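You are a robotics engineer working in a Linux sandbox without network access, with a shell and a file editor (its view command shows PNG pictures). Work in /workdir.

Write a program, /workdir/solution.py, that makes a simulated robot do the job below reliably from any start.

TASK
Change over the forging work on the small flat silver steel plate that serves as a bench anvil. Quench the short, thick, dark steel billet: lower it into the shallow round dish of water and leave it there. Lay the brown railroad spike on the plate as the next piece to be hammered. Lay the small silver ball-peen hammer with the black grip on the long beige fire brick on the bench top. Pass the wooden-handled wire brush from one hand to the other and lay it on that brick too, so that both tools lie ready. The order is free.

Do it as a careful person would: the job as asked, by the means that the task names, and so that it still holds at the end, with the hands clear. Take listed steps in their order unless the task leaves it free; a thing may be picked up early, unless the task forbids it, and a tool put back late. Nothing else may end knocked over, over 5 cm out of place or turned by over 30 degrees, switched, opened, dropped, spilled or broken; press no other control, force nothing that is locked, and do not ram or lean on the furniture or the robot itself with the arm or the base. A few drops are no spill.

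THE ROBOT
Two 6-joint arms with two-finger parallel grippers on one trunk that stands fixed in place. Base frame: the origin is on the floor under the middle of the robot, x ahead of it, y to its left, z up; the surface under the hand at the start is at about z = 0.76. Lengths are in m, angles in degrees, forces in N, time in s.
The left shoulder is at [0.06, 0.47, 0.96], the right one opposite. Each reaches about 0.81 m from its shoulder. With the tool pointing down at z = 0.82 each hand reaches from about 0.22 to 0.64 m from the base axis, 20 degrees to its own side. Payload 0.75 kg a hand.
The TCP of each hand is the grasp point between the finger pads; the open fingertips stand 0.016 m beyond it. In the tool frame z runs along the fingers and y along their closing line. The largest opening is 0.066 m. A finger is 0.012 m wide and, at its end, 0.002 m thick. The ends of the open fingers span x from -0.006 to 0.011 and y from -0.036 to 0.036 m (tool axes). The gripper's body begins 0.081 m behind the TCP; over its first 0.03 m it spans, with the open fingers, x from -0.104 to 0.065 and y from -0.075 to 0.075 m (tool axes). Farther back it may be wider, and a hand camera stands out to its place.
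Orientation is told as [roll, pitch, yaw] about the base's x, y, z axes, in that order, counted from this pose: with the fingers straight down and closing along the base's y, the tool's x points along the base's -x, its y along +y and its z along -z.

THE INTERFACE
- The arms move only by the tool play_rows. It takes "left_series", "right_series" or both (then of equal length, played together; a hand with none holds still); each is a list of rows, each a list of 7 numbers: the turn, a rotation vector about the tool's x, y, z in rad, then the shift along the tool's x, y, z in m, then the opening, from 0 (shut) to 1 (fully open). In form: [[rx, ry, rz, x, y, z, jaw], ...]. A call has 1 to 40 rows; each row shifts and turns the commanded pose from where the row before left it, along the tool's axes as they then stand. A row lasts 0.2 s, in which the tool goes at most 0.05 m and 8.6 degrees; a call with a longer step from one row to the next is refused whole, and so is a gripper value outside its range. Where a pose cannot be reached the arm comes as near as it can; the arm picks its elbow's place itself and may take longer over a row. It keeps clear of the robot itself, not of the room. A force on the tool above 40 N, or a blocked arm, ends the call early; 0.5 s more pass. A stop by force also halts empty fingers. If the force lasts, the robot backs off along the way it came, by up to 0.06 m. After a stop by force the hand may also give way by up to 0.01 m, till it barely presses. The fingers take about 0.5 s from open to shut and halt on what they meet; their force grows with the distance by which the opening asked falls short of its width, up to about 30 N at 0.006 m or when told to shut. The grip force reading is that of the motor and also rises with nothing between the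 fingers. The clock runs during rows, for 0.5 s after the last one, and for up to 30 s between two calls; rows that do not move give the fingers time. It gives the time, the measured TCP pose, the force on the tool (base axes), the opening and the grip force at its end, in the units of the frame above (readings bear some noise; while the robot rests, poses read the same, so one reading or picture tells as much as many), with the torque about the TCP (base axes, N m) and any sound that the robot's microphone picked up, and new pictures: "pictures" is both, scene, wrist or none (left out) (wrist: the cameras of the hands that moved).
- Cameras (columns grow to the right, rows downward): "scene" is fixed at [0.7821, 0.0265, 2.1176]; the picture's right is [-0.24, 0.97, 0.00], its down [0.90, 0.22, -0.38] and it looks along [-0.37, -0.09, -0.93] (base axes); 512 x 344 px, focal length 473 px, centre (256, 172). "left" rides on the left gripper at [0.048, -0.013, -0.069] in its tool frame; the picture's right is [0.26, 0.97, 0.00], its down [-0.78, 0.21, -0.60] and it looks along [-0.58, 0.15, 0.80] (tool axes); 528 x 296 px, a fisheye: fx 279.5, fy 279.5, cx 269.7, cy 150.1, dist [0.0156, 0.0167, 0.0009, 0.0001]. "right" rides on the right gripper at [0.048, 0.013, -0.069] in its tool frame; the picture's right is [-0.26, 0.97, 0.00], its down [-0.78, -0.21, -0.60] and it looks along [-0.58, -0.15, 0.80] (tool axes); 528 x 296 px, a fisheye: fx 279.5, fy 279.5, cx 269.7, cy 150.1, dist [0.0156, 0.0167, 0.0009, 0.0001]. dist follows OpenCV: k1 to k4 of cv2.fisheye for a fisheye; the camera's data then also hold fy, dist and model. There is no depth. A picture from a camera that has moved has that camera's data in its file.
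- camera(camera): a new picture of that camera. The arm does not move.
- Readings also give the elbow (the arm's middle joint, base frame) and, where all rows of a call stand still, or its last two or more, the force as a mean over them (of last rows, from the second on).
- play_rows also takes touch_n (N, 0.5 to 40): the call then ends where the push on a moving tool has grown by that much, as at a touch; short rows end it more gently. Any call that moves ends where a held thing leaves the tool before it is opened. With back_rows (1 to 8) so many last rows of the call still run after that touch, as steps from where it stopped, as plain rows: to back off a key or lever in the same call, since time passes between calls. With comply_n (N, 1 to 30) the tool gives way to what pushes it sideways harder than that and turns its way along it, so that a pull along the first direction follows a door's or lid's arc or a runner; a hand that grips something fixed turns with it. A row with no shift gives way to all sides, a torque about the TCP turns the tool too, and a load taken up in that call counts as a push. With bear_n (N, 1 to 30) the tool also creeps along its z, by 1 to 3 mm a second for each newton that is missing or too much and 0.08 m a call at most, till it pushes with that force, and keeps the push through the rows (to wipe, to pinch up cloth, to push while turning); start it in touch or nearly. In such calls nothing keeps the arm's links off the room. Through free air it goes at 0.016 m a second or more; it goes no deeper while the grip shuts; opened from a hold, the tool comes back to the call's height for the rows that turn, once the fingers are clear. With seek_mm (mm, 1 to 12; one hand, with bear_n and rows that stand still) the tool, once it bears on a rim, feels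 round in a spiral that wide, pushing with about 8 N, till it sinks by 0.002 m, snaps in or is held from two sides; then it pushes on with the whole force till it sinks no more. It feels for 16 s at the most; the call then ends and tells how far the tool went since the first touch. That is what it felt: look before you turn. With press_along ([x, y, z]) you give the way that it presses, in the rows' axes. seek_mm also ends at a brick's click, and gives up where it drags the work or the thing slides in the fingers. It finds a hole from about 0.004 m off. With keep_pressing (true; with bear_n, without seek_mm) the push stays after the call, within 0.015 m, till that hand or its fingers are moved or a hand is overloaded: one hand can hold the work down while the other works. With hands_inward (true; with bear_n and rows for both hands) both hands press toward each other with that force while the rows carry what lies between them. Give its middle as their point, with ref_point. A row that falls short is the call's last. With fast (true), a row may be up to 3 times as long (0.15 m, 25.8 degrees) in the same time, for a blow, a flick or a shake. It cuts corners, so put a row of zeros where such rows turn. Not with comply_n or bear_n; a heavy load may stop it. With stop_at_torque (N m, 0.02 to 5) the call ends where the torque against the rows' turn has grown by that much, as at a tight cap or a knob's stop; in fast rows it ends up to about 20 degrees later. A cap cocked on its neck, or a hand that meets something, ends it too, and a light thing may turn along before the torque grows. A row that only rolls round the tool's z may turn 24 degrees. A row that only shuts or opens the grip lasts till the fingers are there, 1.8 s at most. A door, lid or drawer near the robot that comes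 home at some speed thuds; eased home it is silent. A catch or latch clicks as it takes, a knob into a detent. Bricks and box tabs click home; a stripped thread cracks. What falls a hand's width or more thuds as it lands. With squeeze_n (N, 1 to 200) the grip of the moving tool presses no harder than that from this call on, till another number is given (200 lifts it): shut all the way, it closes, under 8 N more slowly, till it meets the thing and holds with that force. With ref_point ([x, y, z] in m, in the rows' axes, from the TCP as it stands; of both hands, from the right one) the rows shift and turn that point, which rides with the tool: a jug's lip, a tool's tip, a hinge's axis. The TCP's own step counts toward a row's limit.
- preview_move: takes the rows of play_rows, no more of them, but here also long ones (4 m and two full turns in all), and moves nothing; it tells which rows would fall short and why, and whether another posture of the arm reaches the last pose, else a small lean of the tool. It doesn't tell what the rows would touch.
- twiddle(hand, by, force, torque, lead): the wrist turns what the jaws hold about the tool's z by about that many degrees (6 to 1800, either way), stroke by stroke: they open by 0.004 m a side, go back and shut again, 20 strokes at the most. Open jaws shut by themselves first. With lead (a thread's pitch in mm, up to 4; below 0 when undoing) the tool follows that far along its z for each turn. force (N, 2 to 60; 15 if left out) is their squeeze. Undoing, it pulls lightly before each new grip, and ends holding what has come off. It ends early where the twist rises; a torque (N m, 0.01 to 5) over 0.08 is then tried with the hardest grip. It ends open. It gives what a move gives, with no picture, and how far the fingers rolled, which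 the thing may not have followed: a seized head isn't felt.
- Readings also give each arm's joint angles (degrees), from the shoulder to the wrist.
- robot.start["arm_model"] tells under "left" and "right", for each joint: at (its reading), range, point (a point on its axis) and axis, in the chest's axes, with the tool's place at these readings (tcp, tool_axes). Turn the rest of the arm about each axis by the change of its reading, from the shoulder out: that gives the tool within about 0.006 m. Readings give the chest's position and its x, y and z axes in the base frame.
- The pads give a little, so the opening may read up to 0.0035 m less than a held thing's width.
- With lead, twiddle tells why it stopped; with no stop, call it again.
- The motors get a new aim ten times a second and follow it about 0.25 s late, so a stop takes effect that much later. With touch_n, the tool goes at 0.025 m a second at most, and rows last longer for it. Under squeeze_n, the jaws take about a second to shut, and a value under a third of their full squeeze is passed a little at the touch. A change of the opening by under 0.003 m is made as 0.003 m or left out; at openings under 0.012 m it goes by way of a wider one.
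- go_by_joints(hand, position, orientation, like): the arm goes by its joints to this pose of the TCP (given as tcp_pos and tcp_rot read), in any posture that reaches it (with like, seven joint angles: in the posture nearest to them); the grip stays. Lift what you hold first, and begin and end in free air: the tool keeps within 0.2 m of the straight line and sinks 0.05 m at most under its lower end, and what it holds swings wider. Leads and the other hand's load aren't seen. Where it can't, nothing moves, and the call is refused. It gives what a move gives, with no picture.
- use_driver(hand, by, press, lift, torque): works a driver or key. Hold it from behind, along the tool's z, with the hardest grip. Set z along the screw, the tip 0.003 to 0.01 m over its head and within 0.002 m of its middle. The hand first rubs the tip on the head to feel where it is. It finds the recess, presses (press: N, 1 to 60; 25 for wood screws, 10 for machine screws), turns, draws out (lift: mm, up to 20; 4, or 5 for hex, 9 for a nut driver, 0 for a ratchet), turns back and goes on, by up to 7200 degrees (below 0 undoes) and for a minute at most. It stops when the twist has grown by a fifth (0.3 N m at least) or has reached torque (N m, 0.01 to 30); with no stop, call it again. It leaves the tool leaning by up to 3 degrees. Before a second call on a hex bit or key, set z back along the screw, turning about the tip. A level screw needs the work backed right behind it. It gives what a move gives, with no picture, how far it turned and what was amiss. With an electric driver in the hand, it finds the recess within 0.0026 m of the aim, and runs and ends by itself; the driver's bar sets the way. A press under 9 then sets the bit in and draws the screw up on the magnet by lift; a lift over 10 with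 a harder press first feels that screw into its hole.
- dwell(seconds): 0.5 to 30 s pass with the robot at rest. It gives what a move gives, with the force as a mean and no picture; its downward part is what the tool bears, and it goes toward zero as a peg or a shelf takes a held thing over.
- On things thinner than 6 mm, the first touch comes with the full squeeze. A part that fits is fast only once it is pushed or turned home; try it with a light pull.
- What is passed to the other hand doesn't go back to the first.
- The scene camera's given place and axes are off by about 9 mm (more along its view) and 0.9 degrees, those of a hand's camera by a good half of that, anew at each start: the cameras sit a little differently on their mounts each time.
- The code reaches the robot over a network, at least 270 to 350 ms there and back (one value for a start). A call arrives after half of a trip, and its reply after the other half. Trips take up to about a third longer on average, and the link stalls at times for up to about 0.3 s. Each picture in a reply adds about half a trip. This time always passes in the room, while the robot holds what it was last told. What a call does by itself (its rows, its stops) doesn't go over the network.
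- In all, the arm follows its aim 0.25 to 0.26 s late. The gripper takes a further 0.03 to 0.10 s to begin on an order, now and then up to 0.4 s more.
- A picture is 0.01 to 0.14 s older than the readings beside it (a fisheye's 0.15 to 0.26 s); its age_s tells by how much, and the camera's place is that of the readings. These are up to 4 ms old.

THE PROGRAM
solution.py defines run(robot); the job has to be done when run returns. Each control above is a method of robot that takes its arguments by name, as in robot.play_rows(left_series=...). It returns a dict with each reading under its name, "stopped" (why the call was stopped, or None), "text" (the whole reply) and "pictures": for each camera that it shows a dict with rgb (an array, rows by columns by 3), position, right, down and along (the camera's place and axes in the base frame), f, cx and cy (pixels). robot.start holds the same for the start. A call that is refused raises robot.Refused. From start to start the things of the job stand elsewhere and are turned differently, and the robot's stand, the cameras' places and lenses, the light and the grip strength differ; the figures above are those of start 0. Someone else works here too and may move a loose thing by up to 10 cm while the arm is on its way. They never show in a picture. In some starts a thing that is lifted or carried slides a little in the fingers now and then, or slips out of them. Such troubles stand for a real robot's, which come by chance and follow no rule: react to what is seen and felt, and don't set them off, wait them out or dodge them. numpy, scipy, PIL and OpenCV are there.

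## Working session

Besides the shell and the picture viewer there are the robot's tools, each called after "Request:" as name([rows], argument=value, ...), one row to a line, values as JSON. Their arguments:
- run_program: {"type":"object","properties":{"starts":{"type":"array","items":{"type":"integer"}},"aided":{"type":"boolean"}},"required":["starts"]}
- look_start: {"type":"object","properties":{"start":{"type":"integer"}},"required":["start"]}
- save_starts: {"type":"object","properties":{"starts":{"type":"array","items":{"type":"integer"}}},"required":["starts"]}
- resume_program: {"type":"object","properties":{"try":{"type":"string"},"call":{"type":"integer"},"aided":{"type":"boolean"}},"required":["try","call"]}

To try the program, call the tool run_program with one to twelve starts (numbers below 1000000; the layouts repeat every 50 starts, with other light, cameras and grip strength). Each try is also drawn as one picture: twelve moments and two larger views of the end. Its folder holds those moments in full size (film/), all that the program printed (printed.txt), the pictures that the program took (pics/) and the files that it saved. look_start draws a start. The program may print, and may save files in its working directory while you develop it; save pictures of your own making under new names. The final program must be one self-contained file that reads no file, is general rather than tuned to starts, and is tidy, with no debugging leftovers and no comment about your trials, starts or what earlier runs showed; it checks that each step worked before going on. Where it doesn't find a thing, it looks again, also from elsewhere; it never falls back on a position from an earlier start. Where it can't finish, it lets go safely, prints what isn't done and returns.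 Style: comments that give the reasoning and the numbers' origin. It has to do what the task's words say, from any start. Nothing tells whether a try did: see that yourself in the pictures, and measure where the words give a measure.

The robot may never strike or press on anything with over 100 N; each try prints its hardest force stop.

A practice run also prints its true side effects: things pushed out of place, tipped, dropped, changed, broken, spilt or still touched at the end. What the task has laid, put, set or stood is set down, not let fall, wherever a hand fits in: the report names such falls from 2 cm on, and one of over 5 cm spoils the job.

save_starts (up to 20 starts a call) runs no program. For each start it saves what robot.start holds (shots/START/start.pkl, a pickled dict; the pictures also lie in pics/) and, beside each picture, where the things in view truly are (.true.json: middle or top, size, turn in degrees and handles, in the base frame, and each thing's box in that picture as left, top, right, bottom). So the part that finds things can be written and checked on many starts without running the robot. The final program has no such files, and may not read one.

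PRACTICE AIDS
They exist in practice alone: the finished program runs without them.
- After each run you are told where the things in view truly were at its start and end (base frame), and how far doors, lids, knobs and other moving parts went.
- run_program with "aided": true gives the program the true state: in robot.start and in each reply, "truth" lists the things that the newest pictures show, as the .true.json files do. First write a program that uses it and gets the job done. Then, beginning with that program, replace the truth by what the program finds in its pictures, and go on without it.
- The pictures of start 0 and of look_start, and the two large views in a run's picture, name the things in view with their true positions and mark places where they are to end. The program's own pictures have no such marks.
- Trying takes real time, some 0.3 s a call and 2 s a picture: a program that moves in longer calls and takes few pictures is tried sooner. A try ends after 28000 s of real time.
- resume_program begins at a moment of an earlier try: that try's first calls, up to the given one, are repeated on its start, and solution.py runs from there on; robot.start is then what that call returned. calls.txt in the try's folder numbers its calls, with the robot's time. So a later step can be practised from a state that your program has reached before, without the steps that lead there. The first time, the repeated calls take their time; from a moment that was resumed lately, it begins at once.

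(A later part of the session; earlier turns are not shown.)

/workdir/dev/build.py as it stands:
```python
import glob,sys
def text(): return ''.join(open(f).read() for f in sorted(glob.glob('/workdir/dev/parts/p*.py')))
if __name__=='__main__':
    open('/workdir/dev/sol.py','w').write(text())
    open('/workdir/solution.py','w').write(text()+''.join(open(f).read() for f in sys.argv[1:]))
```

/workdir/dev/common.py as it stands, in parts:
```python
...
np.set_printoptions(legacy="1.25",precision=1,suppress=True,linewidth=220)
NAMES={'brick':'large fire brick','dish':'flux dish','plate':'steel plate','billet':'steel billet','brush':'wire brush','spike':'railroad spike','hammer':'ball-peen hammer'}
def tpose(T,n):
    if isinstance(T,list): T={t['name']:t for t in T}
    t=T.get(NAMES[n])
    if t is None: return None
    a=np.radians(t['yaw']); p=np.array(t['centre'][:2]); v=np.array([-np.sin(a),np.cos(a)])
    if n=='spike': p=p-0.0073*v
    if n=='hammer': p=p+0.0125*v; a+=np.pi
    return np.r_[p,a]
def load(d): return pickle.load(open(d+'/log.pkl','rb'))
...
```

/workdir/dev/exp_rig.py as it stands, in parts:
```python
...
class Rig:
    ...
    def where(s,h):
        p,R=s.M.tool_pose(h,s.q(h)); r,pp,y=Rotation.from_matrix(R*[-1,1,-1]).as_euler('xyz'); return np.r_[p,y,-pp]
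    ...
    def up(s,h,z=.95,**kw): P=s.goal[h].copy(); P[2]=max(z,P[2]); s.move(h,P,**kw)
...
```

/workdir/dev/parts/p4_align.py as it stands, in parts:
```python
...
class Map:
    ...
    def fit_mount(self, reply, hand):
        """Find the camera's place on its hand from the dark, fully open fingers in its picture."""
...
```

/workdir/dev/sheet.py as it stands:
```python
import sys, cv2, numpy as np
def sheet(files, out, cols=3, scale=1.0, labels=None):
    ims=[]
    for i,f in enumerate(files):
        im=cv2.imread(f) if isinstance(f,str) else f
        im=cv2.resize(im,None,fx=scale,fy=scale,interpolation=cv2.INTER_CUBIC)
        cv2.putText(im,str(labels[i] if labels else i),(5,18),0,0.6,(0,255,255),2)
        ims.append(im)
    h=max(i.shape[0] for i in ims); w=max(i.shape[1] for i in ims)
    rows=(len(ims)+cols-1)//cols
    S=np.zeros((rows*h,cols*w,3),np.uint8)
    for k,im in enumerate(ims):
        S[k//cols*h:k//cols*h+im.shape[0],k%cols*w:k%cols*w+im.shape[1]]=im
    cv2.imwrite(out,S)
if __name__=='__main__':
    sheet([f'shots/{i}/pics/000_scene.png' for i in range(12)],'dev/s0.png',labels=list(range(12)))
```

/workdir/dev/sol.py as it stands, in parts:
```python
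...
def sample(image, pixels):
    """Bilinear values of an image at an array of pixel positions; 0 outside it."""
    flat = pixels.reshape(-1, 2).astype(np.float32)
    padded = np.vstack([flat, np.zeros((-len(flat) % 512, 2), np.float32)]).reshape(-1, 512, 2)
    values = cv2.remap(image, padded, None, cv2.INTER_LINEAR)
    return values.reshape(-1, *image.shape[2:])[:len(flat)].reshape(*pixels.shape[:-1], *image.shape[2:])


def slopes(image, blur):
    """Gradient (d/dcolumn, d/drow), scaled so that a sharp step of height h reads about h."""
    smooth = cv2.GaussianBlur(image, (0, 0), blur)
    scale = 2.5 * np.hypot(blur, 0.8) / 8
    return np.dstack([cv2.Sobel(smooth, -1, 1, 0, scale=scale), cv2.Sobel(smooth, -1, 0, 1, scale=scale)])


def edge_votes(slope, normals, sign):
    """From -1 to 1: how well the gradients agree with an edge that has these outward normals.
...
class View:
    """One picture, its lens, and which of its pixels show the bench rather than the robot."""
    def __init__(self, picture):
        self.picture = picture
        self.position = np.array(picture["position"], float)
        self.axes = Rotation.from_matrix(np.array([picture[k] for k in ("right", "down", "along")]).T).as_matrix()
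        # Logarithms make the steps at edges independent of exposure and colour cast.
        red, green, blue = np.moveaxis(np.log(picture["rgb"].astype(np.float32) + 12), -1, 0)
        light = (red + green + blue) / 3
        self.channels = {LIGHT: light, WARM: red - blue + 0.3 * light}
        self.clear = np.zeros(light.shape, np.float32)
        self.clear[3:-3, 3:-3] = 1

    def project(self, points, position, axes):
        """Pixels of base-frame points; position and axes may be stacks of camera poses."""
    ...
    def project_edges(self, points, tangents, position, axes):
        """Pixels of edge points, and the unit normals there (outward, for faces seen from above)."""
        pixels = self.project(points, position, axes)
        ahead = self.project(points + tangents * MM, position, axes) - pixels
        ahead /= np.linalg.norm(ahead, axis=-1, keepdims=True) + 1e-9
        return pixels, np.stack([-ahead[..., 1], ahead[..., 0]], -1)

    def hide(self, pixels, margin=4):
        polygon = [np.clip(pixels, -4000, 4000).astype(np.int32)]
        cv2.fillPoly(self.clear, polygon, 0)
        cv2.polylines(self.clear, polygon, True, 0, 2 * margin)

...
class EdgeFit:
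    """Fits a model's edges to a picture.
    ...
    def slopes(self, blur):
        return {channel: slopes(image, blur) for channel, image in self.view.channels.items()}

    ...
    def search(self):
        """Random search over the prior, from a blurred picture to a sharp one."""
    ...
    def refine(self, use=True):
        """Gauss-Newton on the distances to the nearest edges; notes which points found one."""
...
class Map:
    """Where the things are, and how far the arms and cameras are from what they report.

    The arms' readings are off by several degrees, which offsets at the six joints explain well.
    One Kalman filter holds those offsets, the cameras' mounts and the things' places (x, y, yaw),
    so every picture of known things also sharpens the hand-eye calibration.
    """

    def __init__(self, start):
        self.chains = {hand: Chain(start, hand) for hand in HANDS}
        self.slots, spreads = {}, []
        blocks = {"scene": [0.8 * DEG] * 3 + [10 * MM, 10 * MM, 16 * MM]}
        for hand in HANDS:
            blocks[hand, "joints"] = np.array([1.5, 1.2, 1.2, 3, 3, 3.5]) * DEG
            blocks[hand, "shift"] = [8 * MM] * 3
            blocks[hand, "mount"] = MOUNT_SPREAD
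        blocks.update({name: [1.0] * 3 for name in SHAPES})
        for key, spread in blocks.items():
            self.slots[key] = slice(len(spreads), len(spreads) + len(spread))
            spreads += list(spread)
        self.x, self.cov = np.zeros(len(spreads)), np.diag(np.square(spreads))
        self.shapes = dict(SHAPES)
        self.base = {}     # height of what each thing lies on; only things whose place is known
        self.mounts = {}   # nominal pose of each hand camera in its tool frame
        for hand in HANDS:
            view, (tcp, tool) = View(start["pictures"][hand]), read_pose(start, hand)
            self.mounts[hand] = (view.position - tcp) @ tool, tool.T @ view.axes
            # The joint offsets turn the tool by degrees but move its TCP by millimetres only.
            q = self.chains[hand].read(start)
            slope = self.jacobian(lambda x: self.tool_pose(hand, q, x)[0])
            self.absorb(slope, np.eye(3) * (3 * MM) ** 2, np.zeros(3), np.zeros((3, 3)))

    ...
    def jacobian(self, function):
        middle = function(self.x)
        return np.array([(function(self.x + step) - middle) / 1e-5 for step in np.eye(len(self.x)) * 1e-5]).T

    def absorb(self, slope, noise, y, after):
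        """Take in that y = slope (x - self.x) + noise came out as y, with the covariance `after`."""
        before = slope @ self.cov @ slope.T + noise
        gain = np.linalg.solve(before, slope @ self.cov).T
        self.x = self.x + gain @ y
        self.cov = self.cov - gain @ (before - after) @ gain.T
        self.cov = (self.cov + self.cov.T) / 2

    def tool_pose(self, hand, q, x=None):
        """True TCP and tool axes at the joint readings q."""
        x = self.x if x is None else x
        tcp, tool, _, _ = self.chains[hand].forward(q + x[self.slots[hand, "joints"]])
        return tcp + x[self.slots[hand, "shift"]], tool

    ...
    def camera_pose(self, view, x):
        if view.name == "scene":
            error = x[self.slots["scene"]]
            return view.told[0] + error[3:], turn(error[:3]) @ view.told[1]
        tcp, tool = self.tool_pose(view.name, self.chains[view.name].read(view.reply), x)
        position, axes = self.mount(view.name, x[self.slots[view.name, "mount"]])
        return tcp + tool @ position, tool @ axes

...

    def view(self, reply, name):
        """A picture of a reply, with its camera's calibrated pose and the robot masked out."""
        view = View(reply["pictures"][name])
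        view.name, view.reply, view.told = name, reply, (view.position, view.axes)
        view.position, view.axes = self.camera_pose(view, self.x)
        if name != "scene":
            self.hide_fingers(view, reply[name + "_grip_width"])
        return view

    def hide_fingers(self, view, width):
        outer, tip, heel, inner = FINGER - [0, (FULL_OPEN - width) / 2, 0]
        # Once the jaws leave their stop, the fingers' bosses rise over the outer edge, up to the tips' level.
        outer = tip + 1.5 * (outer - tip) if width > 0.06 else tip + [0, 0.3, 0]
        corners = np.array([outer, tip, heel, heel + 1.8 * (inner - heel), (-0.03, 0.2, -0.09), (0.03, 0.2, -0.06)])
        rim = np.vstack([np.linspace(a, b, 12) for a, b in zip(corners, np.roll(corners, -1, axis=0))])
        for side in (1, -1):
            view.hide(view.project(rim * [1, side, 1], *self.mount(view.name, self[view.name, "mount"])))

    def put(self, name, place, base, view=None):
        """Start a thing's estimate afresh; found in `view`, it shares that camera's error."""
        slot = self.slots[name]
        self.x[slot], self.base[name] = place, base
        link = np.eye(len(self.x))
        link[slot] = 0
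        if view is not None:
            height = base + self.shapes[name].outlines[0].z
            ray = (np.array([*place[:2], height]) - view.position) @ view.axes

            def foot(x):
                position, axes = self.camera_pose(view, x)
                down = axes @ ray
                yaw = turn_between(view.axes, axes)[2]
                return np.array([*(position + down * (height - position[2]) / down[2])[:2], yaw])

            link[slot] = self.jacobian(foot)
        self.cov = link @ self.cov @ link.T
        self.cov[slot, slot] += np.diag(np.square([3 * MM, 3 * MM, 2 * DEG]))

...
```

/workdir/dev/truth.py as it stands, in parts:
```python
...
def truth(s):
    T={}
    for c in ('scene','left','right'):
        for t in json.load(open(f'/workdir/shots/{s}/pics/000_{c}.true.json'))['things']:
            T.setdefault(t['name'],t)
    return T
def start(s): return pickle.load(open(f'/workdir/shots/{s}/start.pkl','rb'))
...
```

```bash
cd /workdir/dev; mkdir -p old; cp -r parts old/parts_v0; cp sol.py old/sol_v0.py
cat > parts/p1_geometry.py <<'E'
from collections import namedtuple
from itertools import product

import cv2
import numpy as np
from scipy.spatial.transform import Rotation

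HANDS = ("left", "right")
BENCH_Z = 0.76      # bench top, from the robot's description
FULL_OPEN = 0.066   # largest opening of the jaws
MM, DEG = 1e-3, np.pi / 180
UP = np.array([0.0, 0.0, 1.0])


class Trouble(Exception):
    """A step didn't work; the job looks at the bench again and goes on from what it finds."""


# ------------------------------------------------------------------ geometry
#
# A pose is (x, y, z, yaw, pitch, roll) in m and rad. A thing's x axis runs from its tail to its
# head, and its origin lies on whatever it rests on. A hand's origin is its TCP, its z axis runs up
# the fingers and its x axis is the way its camera faces; pitch swings the fingers that way.

TOOL = np.array([-1, 1, -1])  # the robot's tool axes are a hand's axes with these signs


def turn(rotvec):
    return Rotation.from_rotvec(rotvec).as_matrix()


def turn_between(a, b):
    """Rotation vector, in base axes, that takes the axes a to the axes b."""
    return Rotation.from_matrix(b @ a.T).as_rotvec()


def wrap(angle, period=2 * np.pi):
    return (angle + period / 2) % period - period / 2


def axes_of(pose):
    return Rotation.from_euler("ZYX", pose[..., 3:] * [1, -1, 1]).as_matrix()


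def pose_of(position, axes):
    return np.r_[position, Rotation.from_matrix(axes).as_euler("ZYX") * [1, -1, 1]]


def pose_at(x=0, y=0, z=0, yaw=0, pitch=0, roll=0):
    return np.array([x, y, z, yaw, pitch, roll], float)


def to_base(pose, points):
    return points @ axes_of(pose).T + pose[:3]


def to_local(pose, points):
    return (points - pose[:3]) @ axes_of(pose)


def compose(pose, local):
    """The pose that is `local` as seen from `pose`."""
    return pose_of(to_base(pose, local[:3]), axes_of(pose) @ axes_of(local))


def relative(pose, other):
    """The pose `other` as seen from `pose`."""
    return pose_of(to_local(pose, other[:3]), axes_of(pose).T @ axes_of(other))


def read_pose(reply, hand):
    """TCP and tool axes as the robot reads them."""
    axes = Rotation.from_euler("xyz", reply[hand + "_tcp_rot"], degrees=True).as_matrix()
    return np.array(reply[hand + "_tcp_pos"]), axes * TOOL


class Chain:
    """Kinematics of one arm, from the model that the robot gives of itself."""

    def __init__(self, start, hand):
        model = start["arm_model"][hand]
        origin = np.array(start["chest position"])
        self.hand = hand
        self.joints = [i for i, (low, high) in enumerate(model["range"]) if high > low]
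        self.home = np.radians(model["at"])[self.joints]
        self.low, self.high = np.radians(model["range"])[self.joints].T
        self.points = np.array(model["point"])[self.joints] + origin
        self.axes = np.array(model["axis"])[self.joints]
        self.axes /= np.linalg.norm(self.axes, axis=1, keepdims=True)
        self.tcp = np.array(model["tcp"]) + origin
        self.tool = Rotation.from_matrix(np.array(model["tool_axes"]).T).as_matrix()
        self.shoulder, elbow, wrist = self.points[[1, 2, 4]]
        self.reach = np.linalg.norm(elbow - self.shoulder) + np.linalg.norm(wrist - elbow)
        self.hand_length = np.linalg.norm(self.tcp - wrist)

    def read(self, reply):
        return np.radians(reply[self.hand + "_joint angles"])[self.joints]

    def forward(self, q):
        """TCP, tool axes, and a point on and the direction of each joint's axis."""
        rot, shift, points, axes = np.eye(3), np.zeros(3), [], []
        for step, point, axis in zip(turn(self.axes * (q - self.home)[:, None]), self.points, self.axes):
            points.append(rot @ point + shift)
            axes.append(rot @ axis)
            shift = shift + rot @ (point - step @ point)
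            rot = rot @ step
        return rot @ self.tcp + shift, rot @ self.tool, np.array(points), np.array(axes)

    def bearing(self, point):
        """Direction of a point from the shoulder."""
        return np.arctan2(point[1] - self.shoulder[1], point[0] - self.shoulder[0])

    def inverse(self, tcp, tool):
        """Joint angles of the usual, elbow-up posture for a pose; None if there are none."""
        wrist = tcp - self.hand_length * tool[:, 2]
        if np.linalg.norm(wrist - self.shoulder) > self.reach:
            return None
        # Waist and wrist roll are turned to about the right place, Newton's method does the rest.
        q = self.home.copy()
        swing = wrap(self.bearing(wrist) - self.bearing(self.points[4]))
        q[0] += swing * np.sign(self.axes[0, 2])
        q[5] += turn_between(turn(UP * swing) @ self.tool, tool)[2] * np.sign(self.axes[5, 2])
        for _ in range(20):
            at, axes, points, directions = self.forward(q)
            miss = np.r_[tcp - at, turn_between(axes, tool)]
            if np.linalg.norm(miss) < 1e-4:
                return wrap(q)
            slope = np.c_[np.cross(directions, at - points), directions].T
            step = np.linalg.lstsq(slope, miss, rcond=1e-3)[0]
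            q = q + step * min(1, 0.5 / np.abs(step).max())
        return None

    def path(self, start, end, step):
        """Hand poses from start to end, about `step` apart.

        The wrist swings round the shoulder, so all of the way is within reach if both ends are,
        and the hand turns the way round that keeps its roll joint off the stops.
        """
        def polar(pose):
            wrist = to_base(pose, UP * self.hand_length)
            bearing = self.bearing(wrist)
            radius = np.linalg.norm((wrist - self.shoulder)[:2])
            return np.array([bearing, radius, wrist[2], wrap(pose[3] - bearing), *pose[4:]])

        a, b = polar(start), polar(end)
        # A turn of 1 rad moves the far parts of the hand and its load by about 0.25 m.
        length = np.linalg.norm((b - a) * [max(a[1], b[1]), 1, 1, 0.25, 0.25, 0.25])
        poses = np.linspace(a, b, int(length / step) + 2)[1:]
        bearing, radius = poses[:, :2].T.copy()
        poses[:, :2] = self.shoulder[:2] + radius[:, None] * np.c_[np.cos(bearing), np.sin(bearing)]
        poses[:, 3] += bearing
        poses[:, :3] -= self.hand_length * axes_of(poses)[:, :, 2]
        return poses


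# The hand as balls (x, y, z, radius in mm; one side, the other is its mirror image). A finger's y
# counts from its pad. The body: hand camera, finger rail, the block opposite the camera, wrist.
FINGER_BALLS = np.array([(-8, 1, -13, 2), (2, 1, -13, 2), (-8, 4, 0, 5), (3, 4, 0, 5), (-11, 9, 15, 7),
                         (8, 9, 15, 7), (-18, 14, 35, 10), (18, 14, 35, 10), (0, 12, 55, 20)]) * MM
BODY_BALLS = np.array([(-54, 13, 78, 13), (0, 15, 85, 33), (0, 50, 85, 33), (90, 5, 113, 33), (50, 0, 120, 20),
                       (0, 0, 140, 45), (0, 0, 190, 45)]) * MM


def hand_balls(pose, opening):
    half = np.vstack([FINGER_BALLS + [0, opening / 2, 0, 0], BODY_BALLS])
    balls = np.vstack([half, half * [1, -1, 1, 1]])
    return np.c_[to_base(pose, balls[:, :3]), balls[:, 3]]
E
cat > parts/p2_shapes.py <<'E'


# -------------------------------------------------------------------- things
#
# The things are the same from start to start; their outlines (mm) and colours were measured in
# close-ups. Colours are (lightness, red - blue, green - grey) in log units, relative to the bench.

LIGHT, WARM = 0, 1
WOOD, RUST, CLAY = (0.1, 0.23, 0.02), (-0.07, 0.26, -0.035), (0.27, 0.16, 0.03)
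STEEL, DARK_STEEL, RUBBER = (0.1, -0.04, 0.01), (-0.14, -0.09, -0.02), (-0.33, 0, 0)
BRIGHT, ENAMEL = (0.28, -0.03, 0), (-0.22, -0.04, 0)

# An outline runs counter-clockwise round a level face. It is looked for in the picture's
# `channel`; `sign` is 1 where the face stands out from its surroundings in that channel, and 0
# where that depends on the background and on how the shadows fall.
Outline = namedtuple("Outline", "points normals colour channel sign")


def outline(corners, z, colour, channel, sign, closed=True):
    """Points every 4 mm along a polygon at the height z, with their outward normals."""
    corners = np.array([(*corner, z) for corner in corners], float)
    points, normals = [], []
    for a, b in zip(corners, np.roll(corners, -1, axis=0) if closed else corners[1:]):
        length = np.linalg.norm(b - a)
        count = max(1, round(length / (4 if length > 40 else 2.5)))  # short edges fix the ends: more weight
        points += [a + (b - a) * (i + 0.5) / count for i in range(count)]
        normals += [np.cross(b - a, UP) / length] * count
    return Outline(np.array(points) * MM, np.array(normals), np.array(colour, np.float32), channel, sign)


def box(length, width):
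    return [(-length / 2, -width / 2), (length / 2, -width / 2), (length / 2, width / 2), (-length / 2, width / 2)]


def circle(radius):
    return [(radius * np.cos(a), radius * np.sin(a)) for a in np.arange(72) * 5 * DEG]


def mirrored(corners):
    return [(x, -y) for x, y in corners[::-1]]


def both_sides(half):
    """A polygon that is symmetric about its long axis, from its left half listed head to tail."""
    return mirrored(half) + half


SPIKE = [(-80, 0), (-56, -8), (68.5, -8), (68.5, -11.5), (80.5, -9.5), (79.5, 24.5), (68.5, 25.5), (68.5, 8), (-56, 8)]
BRUSH = both_sides([(133, 4), (128, 12), (119, 15.5), (10, 15.5), (-17, 10.5), (-121, 12.5), (-131, 10.5), (-136, 4)])
HAMMER_STEEL = [(-5, -7.5), (105, -8), (106, -16), (109, -20), (107, -27), (115, -33), (123, -27), (120, -19),
                (125, -11), (125, 10), (120, 27), (123, 32), (123, 59), (106, 59), (106, 32), (109, 27), (105, 10),
                (-5, 8.5)]
HAMMER_GRIP = [(-5, 13.5), (-120, 15.5), (-126, 11), (-126, -9), (-120, -13.5), (-5, -11.5)]


class Shape:
    """One way a thing can lie; lengths are given in mm.

    period: the turn after which it looks the same; top: its height; balance: x of its centre of
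    mass; width: across where it is gripped; tips: how high above its foot the fingertips belong.
    """

    def __init__(self, outlines, period, top, balance=0, width=0, tips=0):
        self.outlines, self.period = outlines, period * DEG
        self.top, self.balance, self.width, self.tips = np.array([top, balance, width, tips]) * MM
        self.points = np.vstack([o.points for o in outlines])
        self.normals = np.vstack([o.normals for o in outlines])


def spike(corners):
    return Shape([outline(corners, 15, RUST, WARM, 1)], 360, 16, balance=10, width=16, tips=1.5)


def hammer(steel, grip):
    outlines = [outline(steel, 14.5, STEEL, LIGHT, 0), outline(grip, 14, RUBBER, LIGHT, 0, closed=False)]
    return Shape(outlines, 360, 24, balance=54, width=21, tips=1.5)


# For each thing its usual way of lying, then those in which it may land after a slip.
SHAPES = {
    "brick": [Shape([outline(box(228.5, 115), 63, CLAY, WARM, 1)], 180, 64)],
    "dish": [Shape([outline(circle(47.6), 11.5, BRIGHT, LIGHT, 1), outline(circle(67.7), 39, ENAMEL, LIGHT, 0)], 0, 41)],
    "plate": [Shape([outline(box(110, 70), 8, BRIGHT, LIGHT, 1)], 180, 8)],
    "billet": [Shape([outline(box(90, 28), 22, DARK_STEEL, LIGHT, 0)], 180, 22, width=28, tips=3)],
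    "spike": [spike(SPIKE), spike(mirrored(SPIKE))],
    "hammer": [hammer(HAMMER_STEEL, HAMMER_GRIP), hammer(mirrored(HAMMER_STEEL), mirrored(HAMMER_GRIP))],
    # The pads hold the brush best with their very ends on its wooden back, 26 to 40 mm up.
    "brush": [Shape([outline(BRUSH, 33, WOOD, WARM, 1)], 360, 40, balance=37, width=30, tips=18)],
}
GOALS = {"billet": "dish", "spike": "plate", "hammer": "brick", "brush": "brick"}
FLOORS = {"bench": 0, "dish": 4 * MM, "plate": 8 * MM, "brick": 64 * MM}  # where a load comes to lie


def outside(shape, pose, points):
    """How far points are, seen from above, outside a thing's outline; negative inside."""
    offsets = to_local(pose, points)[:, None, :2] - shape.points[None, :, :2]
    distances = np.linalg.norm(offsets, axis=-1)
    nearest, each = distances.argmin(1), np.arange(len(points))
    return distances[each, nearest] * np.sign((offsets[each, nearest] * shape.normals[nearest, :2]).sum(1))
E
python3 - <<'E'
s=open('/workdir/dev/parts/p3_view.py').read()
s=s.replace('''        self.clear = np.zeros(light.shape, np.float32)
''','''        self.colours = np.dstack([light, red - blue, green - (red + blue) / 2])
        self.clear = np.zeros(light.shape, np.float32)
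''')
a=s.index("    def hide(self")
s=s[:a]+'''    def hide_polygon(self, pixels):
        polygon = [np.clip(pixels, -4000, 4000).astype(np.int32)]
        cv2.fillPoly(self.clear, polygon, 0)
        cv2.polylines(self.clear, polygon, True, 0, 8)

    def hide_balls(self, balls):
        centres = self.project(balls[:, :3], self.position, self.axes)
        sines = np.minimum(balls[:, 3] / np.linalg.norm(balls[:, :3] - self.position, axis=1), 1)
        for (column, row), radius in zip(centres, self.picture["f"] * np.arcsin(sines)):
            cv2.circle(self.clear, (int(column), int(row)), int(radius) + 2, 0, -1)

    def balance_colours(self):
        """Count colours from that of the bench, which fills most of the working area."""
        grid = np.stack(np.meshgrid(np.arange(0.25, 0.66, 0.01), np.arange(-0.45, 0.45, 0.01), BENCH_Z), -1)
        pixels = self.project(grid.reshape(-1, 3), self.position, self.axes)
        pixels = pixels[sample(self.clear, pixels) > 0.99]
        self.colours -= np.median(sample(self.colours, pixels) if len(pixels) > 50 else self.colours[::9, 9], axis=0)

    def likeness(self, pixels, colour):
        """From 0 to 1: how much pixels look like a colour. Lightness counts little, for the shadows."""
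        misfit = (((sample(self.colours, pixels) - colour) / np.float32([0.4, 0.12, 0.06])) ** 2).sum(-1)
        return 1 / (1 + misfit ** 2)

    def sweep(self, shape, base, low, high):
        """The support for, and the pose of, the best place of a shape between the corners low and high.

        The picture is redrawn as a map of the plane of each outline, where the outline has its
        true size wherever it lies; all places and turns are then tried. An edge counts as far as
        the colour 4 mm inside it is right.
        """
        cell, bins = 2 * MM, 32
        pad = int(np.linalg.norm(shape.points, axis=1).max() / cell) + 2
        rows, cols = (int((b - a) / cell) + 1 for a, b in zip(low, high))
        x, y = np.meshgrid(*(a + cell * np.arange(-pad, n + pad) for a, n in zip(low, (rows, cols))), indexing="ij")
        directions = np.arange(bins) * 2 * np.pi / bins
        normals = np.stack([np.cos(directions), np.sin(directions)], -1).astype(np.float32)
        maps = []
        for o in shape.outlines:
            pixels = self.project(np.dstack([x, y, np.full_like(x, base + o.points[0, 2])]), self.position, self.axes)
            plan = sample(cv2.GaussianBlur(self.channels[o.channel], (0, 0), 0.6), pixels)
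            votes = edge_votes(slopes(plan, 0.8), normals[:, None, None, ::-1], o.sign).astype(np.float32)
            like = cv2.blur(self.likeness(pixels, o.colour), (2, 2))
            inside = np.array([np.roll(like, np.round(2 * normal).astype(int), (0, 1)) for normal in normals])
            maps.append(np.minimum(votes, votes * inside) * cv2.erode(sample(self.clear, pixels), np.ones((3, 3))))
        best, pose = -np.inf, None
        for yaw in np.arange(0, shape.period + 1e-6, 2.5 * DEG):
            total, rot = np.zeros((rows, cols), np.float32), turn(UP * yaw)[:2]
            for o, votes in zip(shape.outlines, maps):
                cells = np.round(o.points @ rot.T / cell).astype(int) + pad
                facing = np.round((np.arctan2(o.normals[:, 1], o.normals[:, 0]) + yaw) * bins / 2 / np.pi)
                for (i, j), k in zip(cells, facing.astype(int) % bins):
                    total += votes[k, i:i + rows, j:j + cols]
            i, j = np.unravel_index(total.argmax(), total.shape)
            if total[i, j] > best:
                best, pose = total[i, j], pose_at(low[0] + i * cell, low[1] + j * cell, base, yaw)
        return best / len(shape.points), pose
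'''
open('/workdir/dev/parts/p3_view.py','w').write(s)

s=open('/workdir/dev/parts/p4_align.py').read()
s=s.replace("blocks.update({name: [1.0] * 3 for name in SHAPES})","blocks.update({name: [1.0] * 6 for name in SHAPES})")
s=s.replace('''        self.shapes = dict(SHAPES)
        self.base = {}     # height of what each thing lies on; only things whose place is known
''','''        self.shapes = {}   # how each thing lies, for those whose place is known
''')
s=s.replace("the things' places (x, y, yaw),","the things' poses,")
a=s.index("    def view(self, reply, name):"); b=s.index("    def hide_fingers")
s=s[:a]+'''    def hand_pose(self, reply, hand):
        tcp, tool = self.tool_pose(hand, self.chains[hand].read(reply))
        return pose_of(tcp, tool * TOOL)

    def arm_balls(self, reply, hand):
        joints = self.chains[hand].forward(self.chains[hand].read(reply))[2]
        links = np.vstack([np.linspace(joints[1], joints[2], 10), np.linspace(joints[2], joints[4], 10)])
        return np.vstack([hand_balls(self.hand_pose(reply, hand), reply[hand + "_grip_width"]),
                          np.c_[links, np.full(len(links), 0.05)]])

    def view(self, reply, name):
        """A picture of a reply, with its camera's calibrated pose and the robot masked out."""
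        view = View(reply["pictures"][name])
        view.name, view.reply, view.told = name, reply, (view.position, view.axes)
        view.position, view.axes = self.camera_pose(view, self.x)
        for hand in HANDS:
            if hand == name:
                self.hide_fingers(view, reply[hand + "_grip_width"])
            else:
                view.hide_balls(self.arm_balls(reply, hand))
        view.balance_colours()
        return view

'''+s[b:]
s=s.replace("view.hide(view.project","view.hide_polygon(view.project")
a=s.index("    def put(self")
s=s[:a]+'''    def put(self, name, shape, pose, spread, view=None):
        """Start a thing's estimate afresh; found in `view`, it shares that camera's error."""
        slot = self.slots[name]
        self.x[slot], self.shapes[name] = pose, shape
        link = np.eye(len(self.x))
        link[slot] = 0
        if view is not None:
            middle = to_base(pose, UP * shape.top)
            ray = (middle - view.position) @ view.axes

            def foot(x):
                position, axes = self.camera_pose(view, x)
                down = axes @ ray
                hit = position + down * (middle[2] - position[2]) / down[2]
                return pose_at(*hit[:2], yaw=turn_between(view.axes, axes)[2])

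            link[slot] = self.jacobian(foot)
        self.cov = link @ self.cov @ link.T
        self.loosen(name, spread)

    def loosen(self, name, spread):
        self.cov[self.slots[name], self.slots[name]] += np.diag(np.square(spread))

    def in_view(self, view, name):
        """The share of a thing's outline that the picture should show."""
        points = to_base(self[name], self.shapes[name].points)
        return sample(view.clear, view.project(points, view.position, view.axes)).mean()

    def fit(self, view, names):
        """Fit the named things and the camera to a picture together; nothing is kept yet."""
        shapes, poses = [self.shapes[name] for name in names], np.array([self[name] for name in names])
        owner, channel, sign, *colour = np.vstack([[(i, o.channel, o.sign, *o.colour)] * len(o.points)
                                                   for i, shape in enumerate(shapes) for o in shape.outlines]).T

        def edges(ys, inset=0):
            points, tangents = [], []
            for shape, pose in zip(shapes, np.swapaxes(poses + ys[:, 6:].reshape(len(ys), -1, 6), 0, 1)):
                axes = np.swapaxes(axes_of(pose), 1, 2)
                points.append((shape.points - inset * shape.normals) @ axes + pose[:, None, :3])
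                tangents.append(np.cross(UP, shape.normals) @ axes)
            return view.project_edges(np.hstack(points), np.hstack(tangents),
                                      view.position + ys[:, 3:6], turn(ys[:, :3]) @ view.axes)

        def seen(x):
            position, axes = self.camera_pose(view, x)
            return np.concatenate([turn_between(view.axes, axes), position, *(x[self.slots[n]] for n in names)])

        # What the filter's model leaves out: sag and play in the arm, and the outlines' own errors.
        slack = [0.01 * DEG] * 3 + [0.1 * MM] * 3 if view.name == "scene" else [0.25 * DEG] * 3 + [1.2 * MM] * 3
        noise = np.diag(np.square(slack + [0.8 * MM, 0.8 * MM, 0.5 * MM, 0.4 * DEG, 0.2 * DEG, 0.2 * DEG] * len(names)))
        slope = self.jacobian(seen)
        fit = EdgeFit(view, edges, channel, sign, slope @ self.cov @ slope.T + noise)
        fit.search()
        fit.refine()
        votes = fit.votes * view.likeness(edges(fit.y[None], 4 * MM)[0][0], np.transpose(colour))
        fit.slope, fit.noise, fit.owner = slope, noise, np.array(names)[owner.astype(int)]
        fit.support = {n: votes[fit.owner == n].sum() / max(fit.visible[fit.owner == n].sum(), 10) for n in names}
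        return fit

    def keep(self, fit, names):
        """Update the filter from a fit, with the edges of the named things only."""
        fit.refine(np.isin(fit.owner, names))
        self.absorb(fit.slope, fit.noise, fit.y, np.linalg.inv(fit.information + np.linalg.inv(fit.prior)))
        fit.view.position, fit.view.axes = self.camera_pose(fit.view, self.x)
'''
open('/workdir/dev/parts/p4_align.py','w').write(s)
s=open('/workdir/dev/common.py').read()
s=s.replace("    return np.r_[p,a]","    return pose_at(*p,t['foot_top_z'][0] if n!='hammer' else t['centre'][2]-.01,a)")
open('/workdir/dev/common.py','w').write(s)
E
cat > t_sweep.py <<'E'
from common import *
R={}
def test(v,T,tag):
    for n,shs in SHAPES.items():
        sh=shs[0]; t=tpose(T,n)
        s,p=v.sweep(sh,t[2],(0.2,-0.52),(0.7,0.48))
        ok=np.linalg.norm(p[:2]-t[:2])<0.04 and (sh.period==0 or abs(wrap(p[3]-t[3],sh.period))<.15)
        s1,p1=(s,p) if ok else v.sweep(sh,t[2],t[:2]-.03,t[:2]+.03)
        c=v.clear.copy(); P=to_base(p1,sh.points); share=sample(c,v.project(P,v.position,v.axes)).mean(); v.hide_balls(np.c_[P,np.full(len(P),.015)]); s2,p2=v.sweep(sh,t[2],(0.2,-0.52),(0.7,0.48)); v.clear=c
        R.setdefault(n,[]).append((s1,s2,share))
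        if not ok and share>.6: print(tag,n,'wrong',s,s1,share,p[:2]*100)
for d in sorted(glob.glob('../runs/00[456]*')):
    L=load(d); M=Map(L[0][1]); test(M.view(L[1][1],'scene'),L[1][1]['truth'],d)
for s in range(0,40,2):
    r=start(s); test(Map(r).view(r,'scene'),truth(s),s)
np.set_printoptions(precision=2)
for n,A in R.items():
    A=np.array(A); k=A[:,2]>.85; print(n,k.sum(),'true',np.percentile(A[k,0],[0,10,50,100]),'false',np.percentile(A[:,1],[0,50,90,100]),'min ratio',(A[k,0]/A[k,1]).min().round(2))
E
time python3 t_sweep.py
```

```text
16 brush wrong 0.1997805 0.12637495 0.6115484 [ 58.8 -32. ]
brick 27 true [0.48 0.5  0.63 0.74] false [0.04 0.14 0.2  0.22] min ratio 2.23
dish 24 true [0.59 0.61 0.75 0.82] false [0.1  0.11 0.13 0.14] min ratio 4.94
plate 30 true [0.67 0.69 0.74 0.8 ] false [0.25 0.35 0.39 0.42] min ratio 1.7
billet 30 true [0.52 0.54 0.64 0.76] false [0.23 0.29 0.43 0.48] min ratio 1.18
spike 22 true [0.37 0.41 0.52 0.62] false [0.11 0.15 0.2  0.23] min ratio 1.75
hammer 20 true [0.39 0.39 0.45 0.49] false [0.22 0.24 0.26 0.31] min ratio 1.61
brush 22 true [0.31 0.35 0.55 0.62] false [0.13 0.25 0.27 0.31] min ratio 1.23
real	3m22.341s
user	3m5.376s
sys	0m17.676s
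```

```bash
cd /workdir/dev; python3 - <<'E'
s=open('parts/p3_view.py').read()
a=s.index("    def sweep(self")
s=s[:a].rstrip()+'''


def sweep(views, shape, base, low, high):
    """The best place of a shape, lying level at the height `base`, between the corners low and high.

    The pictures are redrawn as a map of the plane of each outline, where the outline has its true
    size wherever it lies; all places and turns are then tried. An edge counts as far as the colour
    4 mm inside it is right. Gives the share of the outline that was found, and the pose.
    """
    cell, bins = 2 * MM, 32
    pad = int(shape.radius / cell) + 2
    rows, cols = (int((b - a) / cell) + 1 for a, b in zip(low, high))
    x, y = np.meshgrid(*(a + cell * np.arange(-pad, n + pad) for a, n in zip(low, (rows, cols))), indexing="ij")
    directions = np.arange(bins) * 2 * np.pi / bins
    normals = np.stack([np.cos(directions), np.sin(directions)], -1).astype(np.float32)
    maps = []
    for o in shape.outlines:
        total, seen_by = 0, 0
        for view in views:
            pixels = view.project(np.dstack([x, y, np.full_like(x, base + o.points[0, 2])]), view.position, view.axes)
            plan = sample(cv2.GaussianBlur(view.channels[o.channel], (0, 0), 0.6), pixels)
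            votes = edge_votes(slopes(plan, 0.8), normals[:, None, None, ::-1], o.sign).astype(np.float32)
            like = cv2.blur(view.likeness(pixels, o.colour), (2, 2))
            inside = np.array([np.roll(like, np.round(2 * normal).astype(int), (0, 1)) for normal in normals])
            clear = cv2.erode(sample(view.clear, pixels), np.ones((3, 3)))
            total, seen_by = total + np.minimum(votes, votes * inside) * clear, seen_by + clear
        maps.append(total / np.maximum(seen_by, 1))
    best, pose = -np.inf, None
    for yaw in np.arange(0, shape.period + 1e-6, 2.5 * DEG):
        total, rot = np.zeros((rows, cols), np.float32), turn(UP * yaw)[:2]
        for o, votes in zip(shape.outlines, maps):
            cells = np.round(o.points @ rot.T / cell).astype(int) + pad
            facing = np.round((np.arctan2(o.normals[:, 1], o.normals[:, 0]) + yaw) * bins / 2 / np.pi)
            for (i, j), k in zip(cells, facing.astype(int) % bins):
                total += votes[k, i:i + rows, j:j + cols]
        i, j = np.unravel_index(total.argmax(), total.shape)
        if total[i, j] > best:
            best, pose = total[i, j], pose_at(low[0] + i * cell, low[1] + j * cell, base, yaw)
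    return best / len(shape.points), pose
'''
s=s.replace('''    def balance_colours(self):''','''    def shows(self, points):
        return sample(self.clear, self.project(points, self.position, self.axes)) > 0.99

    def balance_colours(self):''')
s=s.replace('''        pixels = self.project(grid.reshape(-1, 3), self.position, self.axes)
        pixels = pixels[sample(self.clear, pixels) > 0.99]
''','''        grid = grid.reshape(-1, 3)
        pixels = self.project(grid[self.shows(grid)], self.position, self.axes)
''')
open('parts/p3_view.py','w').write(s)
s=open('parts/p2_shapes.py').read()
s=s.replace('''        self.normals = np.vstack([o.normals for o in outlines])
''','''        self.normals = np.vstack([o.normals for o in outlines])
        self.radius = np.linalg.norm(self.points[:, :2], axis=1).max()

    def outside(self, pose, points):
        """How far points are, seen from above, outside the thing at a pose; negative inside."""
        local = to_local(pose, points)[:, :2]
        if not self.period:
            return np.linalg.norm(local, axis=1) - self.radius
        offsets = local[:, None] - self.points[:, :2]
        distances = np.linalg.norm(offsets, axis=-1)
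        nearest, each = distances.argmin(1), np.arange(len(points))
        return distances[each, nearest] * np.sign((offsets[each, nearest] * self.normals[nearest, :2]).sum(1))

    def centre(self, pose):
        """The point under the centre of mass."""
        return to_base(pose, np.array([self.balance, 0, 0]))

    def footprint(self, pose):
        """Points (as balls of no size) round the thing's underside."""
        points = to_base(pose, self.points[::3] * [1, 1, 0])
        return np.c_[points, np.zeros(len(points))]
''')
s=s[:s.index("\n\ndef outside(shape")]
open('parts/p2_shapes.py','w').write(s)
s=open('parts/p4_align.py').read()
a=s.index("    def in_view("); b=s.index("    def fit(self, view")
s=s[:a]+s[b:]
s=s.replace("        view.balance_colours()\n        return view","        return view")
open('parts/p4_align.py','w').write(s)
E
cat > parts/p5_arm.py <<'E'


# ---------------------------------------------------------------------- arms

# Step lengths per row of 0.2 s: an empty hand, a loaded one, and close to things.
BRISK, STEADY, GENTLE = 0.035, 0.022, 0.012


class Arm:
    """One arm, told where to go in true poses.

    The soft joints come to rest up to 10 mm short, and 25 mm more under the billet. So the command
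    is kept ahead of the wanted reading by a `lead`, which `settle` learns from what is missing.
    """

    def __init__(self, cell, hand):
        self.cell, self.hand, self.chain = cell, hand, cell.map.chains[hand]
        self.command, self.lead = read_pose(cell.reply, hand), np.zeros(6)
        self.goal, self.opening = self.pose(), FULL_OPEN
        self.load = None
        # Behind the bench and turned inward, the hand leaves the scene camera a clear view.
        side = np.sign(self.chain.shoulder[1])
        self.rest_pose = pose_at(0.09, 0.22 * side, 1.02, -80 * DEG * side)

    def pose(self):
        return self.cell.map.hand_pose(self.cell.reply, self.hand)

    def width(self):
        return self.cell.reply[self.hand + "_grip_width"]

    def load_pose(self, pose=None):
        """Pose of the thing in the hand, with the hand where it is or at `pose`."""
        return compose(self.pose() if pose is None else pose, relative(self.load.grip, pose_at()))

    def solve(self, pose):
        return self.chain.inverse(pose[:3] - self.cell.map[self.hand, "shift"], axes_of(pose) * TOOL)

    def rows_along(self, poses):
        """Rows through the poses, within the limits of 0.05 m and 8.6 degrees, and the last command."""
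        rows, (tcp, tool) = [], self.command
        for pose in poses:
            q = self.solve(pose)
            if q is None:
                raise Trouble(f"the {self.hand} hand's way is out of reach")
            aim, axes = self.chain.forward(q - self.cell.map[self.hand, "joints"])[:2]
            shift = aim + self.lead[:3] - tcp
            spin = tool.T @ turn_between(tool, turn(self.lead[3:]) @ axes)
            count = int(max(np.linalg.norm(shift) / 0.049, np.linalg.norm(spin) / (8.5 * DEG))) + 1
            for _ in range(count):
                rows.append([*(spin / count).tolist(), *(shift @ tool / count).tolist(), self.opening / FULL_OPEN])
                tool = tool @ turn(spin / count)
            tcp = tcp + shift
        return rows, (tcp, tool)

    def play(self, rows, **options):
        """Play rows; gives why they were stopped, or None. Notices a load that has left the hand."""
        self.cell.reply = self.cell.robot.play_rows(**{self.hand + "_series": rows}, **options)
        stopped = self.cell.reply["stopped"]
        if stopped:
            tcp, tool = read_pose(self.cell.reply, self.hand)
            if "row's line" in stopped:  # a touch on the way down: the command stays on its line
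                self.command = np.r_[self.command[0][:2], tcp[2]], self.command[1]
                self.lead[2] = 0
            else:
                self.command, self.lead = (tcp, tool), np.zeros(6)
            self.goal = self.pose()
        if self.load and self.width() < 0.5 * self.load.shape.width:
            name, self.load = self.load.name, None
            raise Trouble(f"the {name} has slipped out of the {self.hand} hand")
        return stopped

    def wait_rows(self, count):
        return [[0.0] * 6 + [self.opening / FULL_OPEN]] * count

    def move(self, target, step=BRISK, wait=2):
        """Go to a pose. Joint friction can pass for a force, so one stop isn't yet an obstacle."""
        for _ in range(3):
            rows, self.command = self.rows_along(self.chain.path(self.goal, target, step))
            self.goal, rows = target.copy(), rows + self.wait_rows(wait)
            if not any(self.play(rows[i:i + 40]) for i in range(0, len(rows), 40)):
                return
            step = min(step, GENTLE)
        raise Trouble(f"the {self.hand} hand is held up")

    def settle(self, tolerance):
        """Correct the lead till the hand is within the tolerance of its goal; gives what is left."""
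        for tries_left in (3, 2, 1, 0):
            pose = self.pose()
            miss = np.r_[(self.goal - pose)[:3], turn_between(axes_of(pose), axes_of(self.goal))]
            distance = np.linalg.norm(miss * [1, 1, 1, 0.1, 0.1, 0.1])
            if distance < tolerance or not tries_left:
                return distance
            # The lead stays small enough that a hand which is blocked presses with 25 N at most.
            self.lead = np.clip(self.lead + miss, [-0.03, -0.03, -0.018, -0.1, -0.1, -0.1], [0.03, 0.03, 0.06, 0.1, 0.1, 0.1])
            self.move(self.goal, GENTLE)

    def feel_down(self, depth):
        """Lower the hand by up to `depth` till it meets something; tells whether it did."""
        target = self.goal - pose_at(z=depth)
        rows, self.command = self.rows_along(self.chain.path(self.goal, target, max(3 * MM, depth / 30)))
        self.goal = target
        # 6 N is above the changes in friction of an arm that is already on its way down.
        return bool(self.play(rows + self.wait_rows(2), touch_n=6))

    def set_jaws(self, opening):
        self.opening = float(min(opening, FULL_OPEN))
        self.play(self.wait_rows(3))


# What a hand holds; `grip` is the hand's pose as seen from the thing.
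Load = namedtuple("Load", "name shape grip")
E
cat > parts/p6_cell.py <<'E'


# ------------------------------------------------------------------- looking

WORK_AREA = np.array([(0.2, -0.56), (0.74, 0.52)])  # the part of the bench that the arms reach
SHIFT = 0.12                                        # someone may move a thing by 0.1 m
LEVEL = np.array([3 * MM, 3 * MM, 0.3 * MM, 2 * DEG, 0.1 * DEG, 0.1 * DEG])  # doubt about a thing just found
# Share of the visible outline that has to be found. In clear view a thing gets 0.35 to 0.8, and the
# likeliest mistake under 0.25; the plain shapes of plate and billet have better doubles.
CONVINCING = {"brick": 0.28, "dish": 0.28, "plate": 0.42, "billet": 0.4, "spike": 0.25, "hammer": 0.28, "brush": 0.28}


class Cell:
    """The robot's latest reply, its arms, and what its cameras tell about the things."""

    def __init__(self, robot):
        self.robot, self.reply, self.map = robot, robot.start, Map(robot.start)
        self.arms = [Arm(self, hand) for hand in HANDS]
        self.last_seen = {}

    def other(self, arm):
        return self.arms[arm is self.arms[0]]

    def picture(self, camera):
        """A new picture, with the robot and what it holds masked out."""
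        self.reply = {**self.reply, **self.robot.camera(camera=camera)}
        return self.map.view(self.reply, camera)

    def views(self, *cameras, show_load=False):
        views = [self.picture(camera) for camera in cameras]
        for view, arm in product(views, self.arms):
            if arm.load and not show_load:
                points = to_base(arm.load_pose(), arm.load.shape.points - UP * 6 * MM)
                view.hide_balls(np.c_[points, np.full(len(points), 14 * MM)])
        for view in views:
            view.balance_colours()
        return views

    def forget(self, name):
        if self.map.shapes.pop(name, None):
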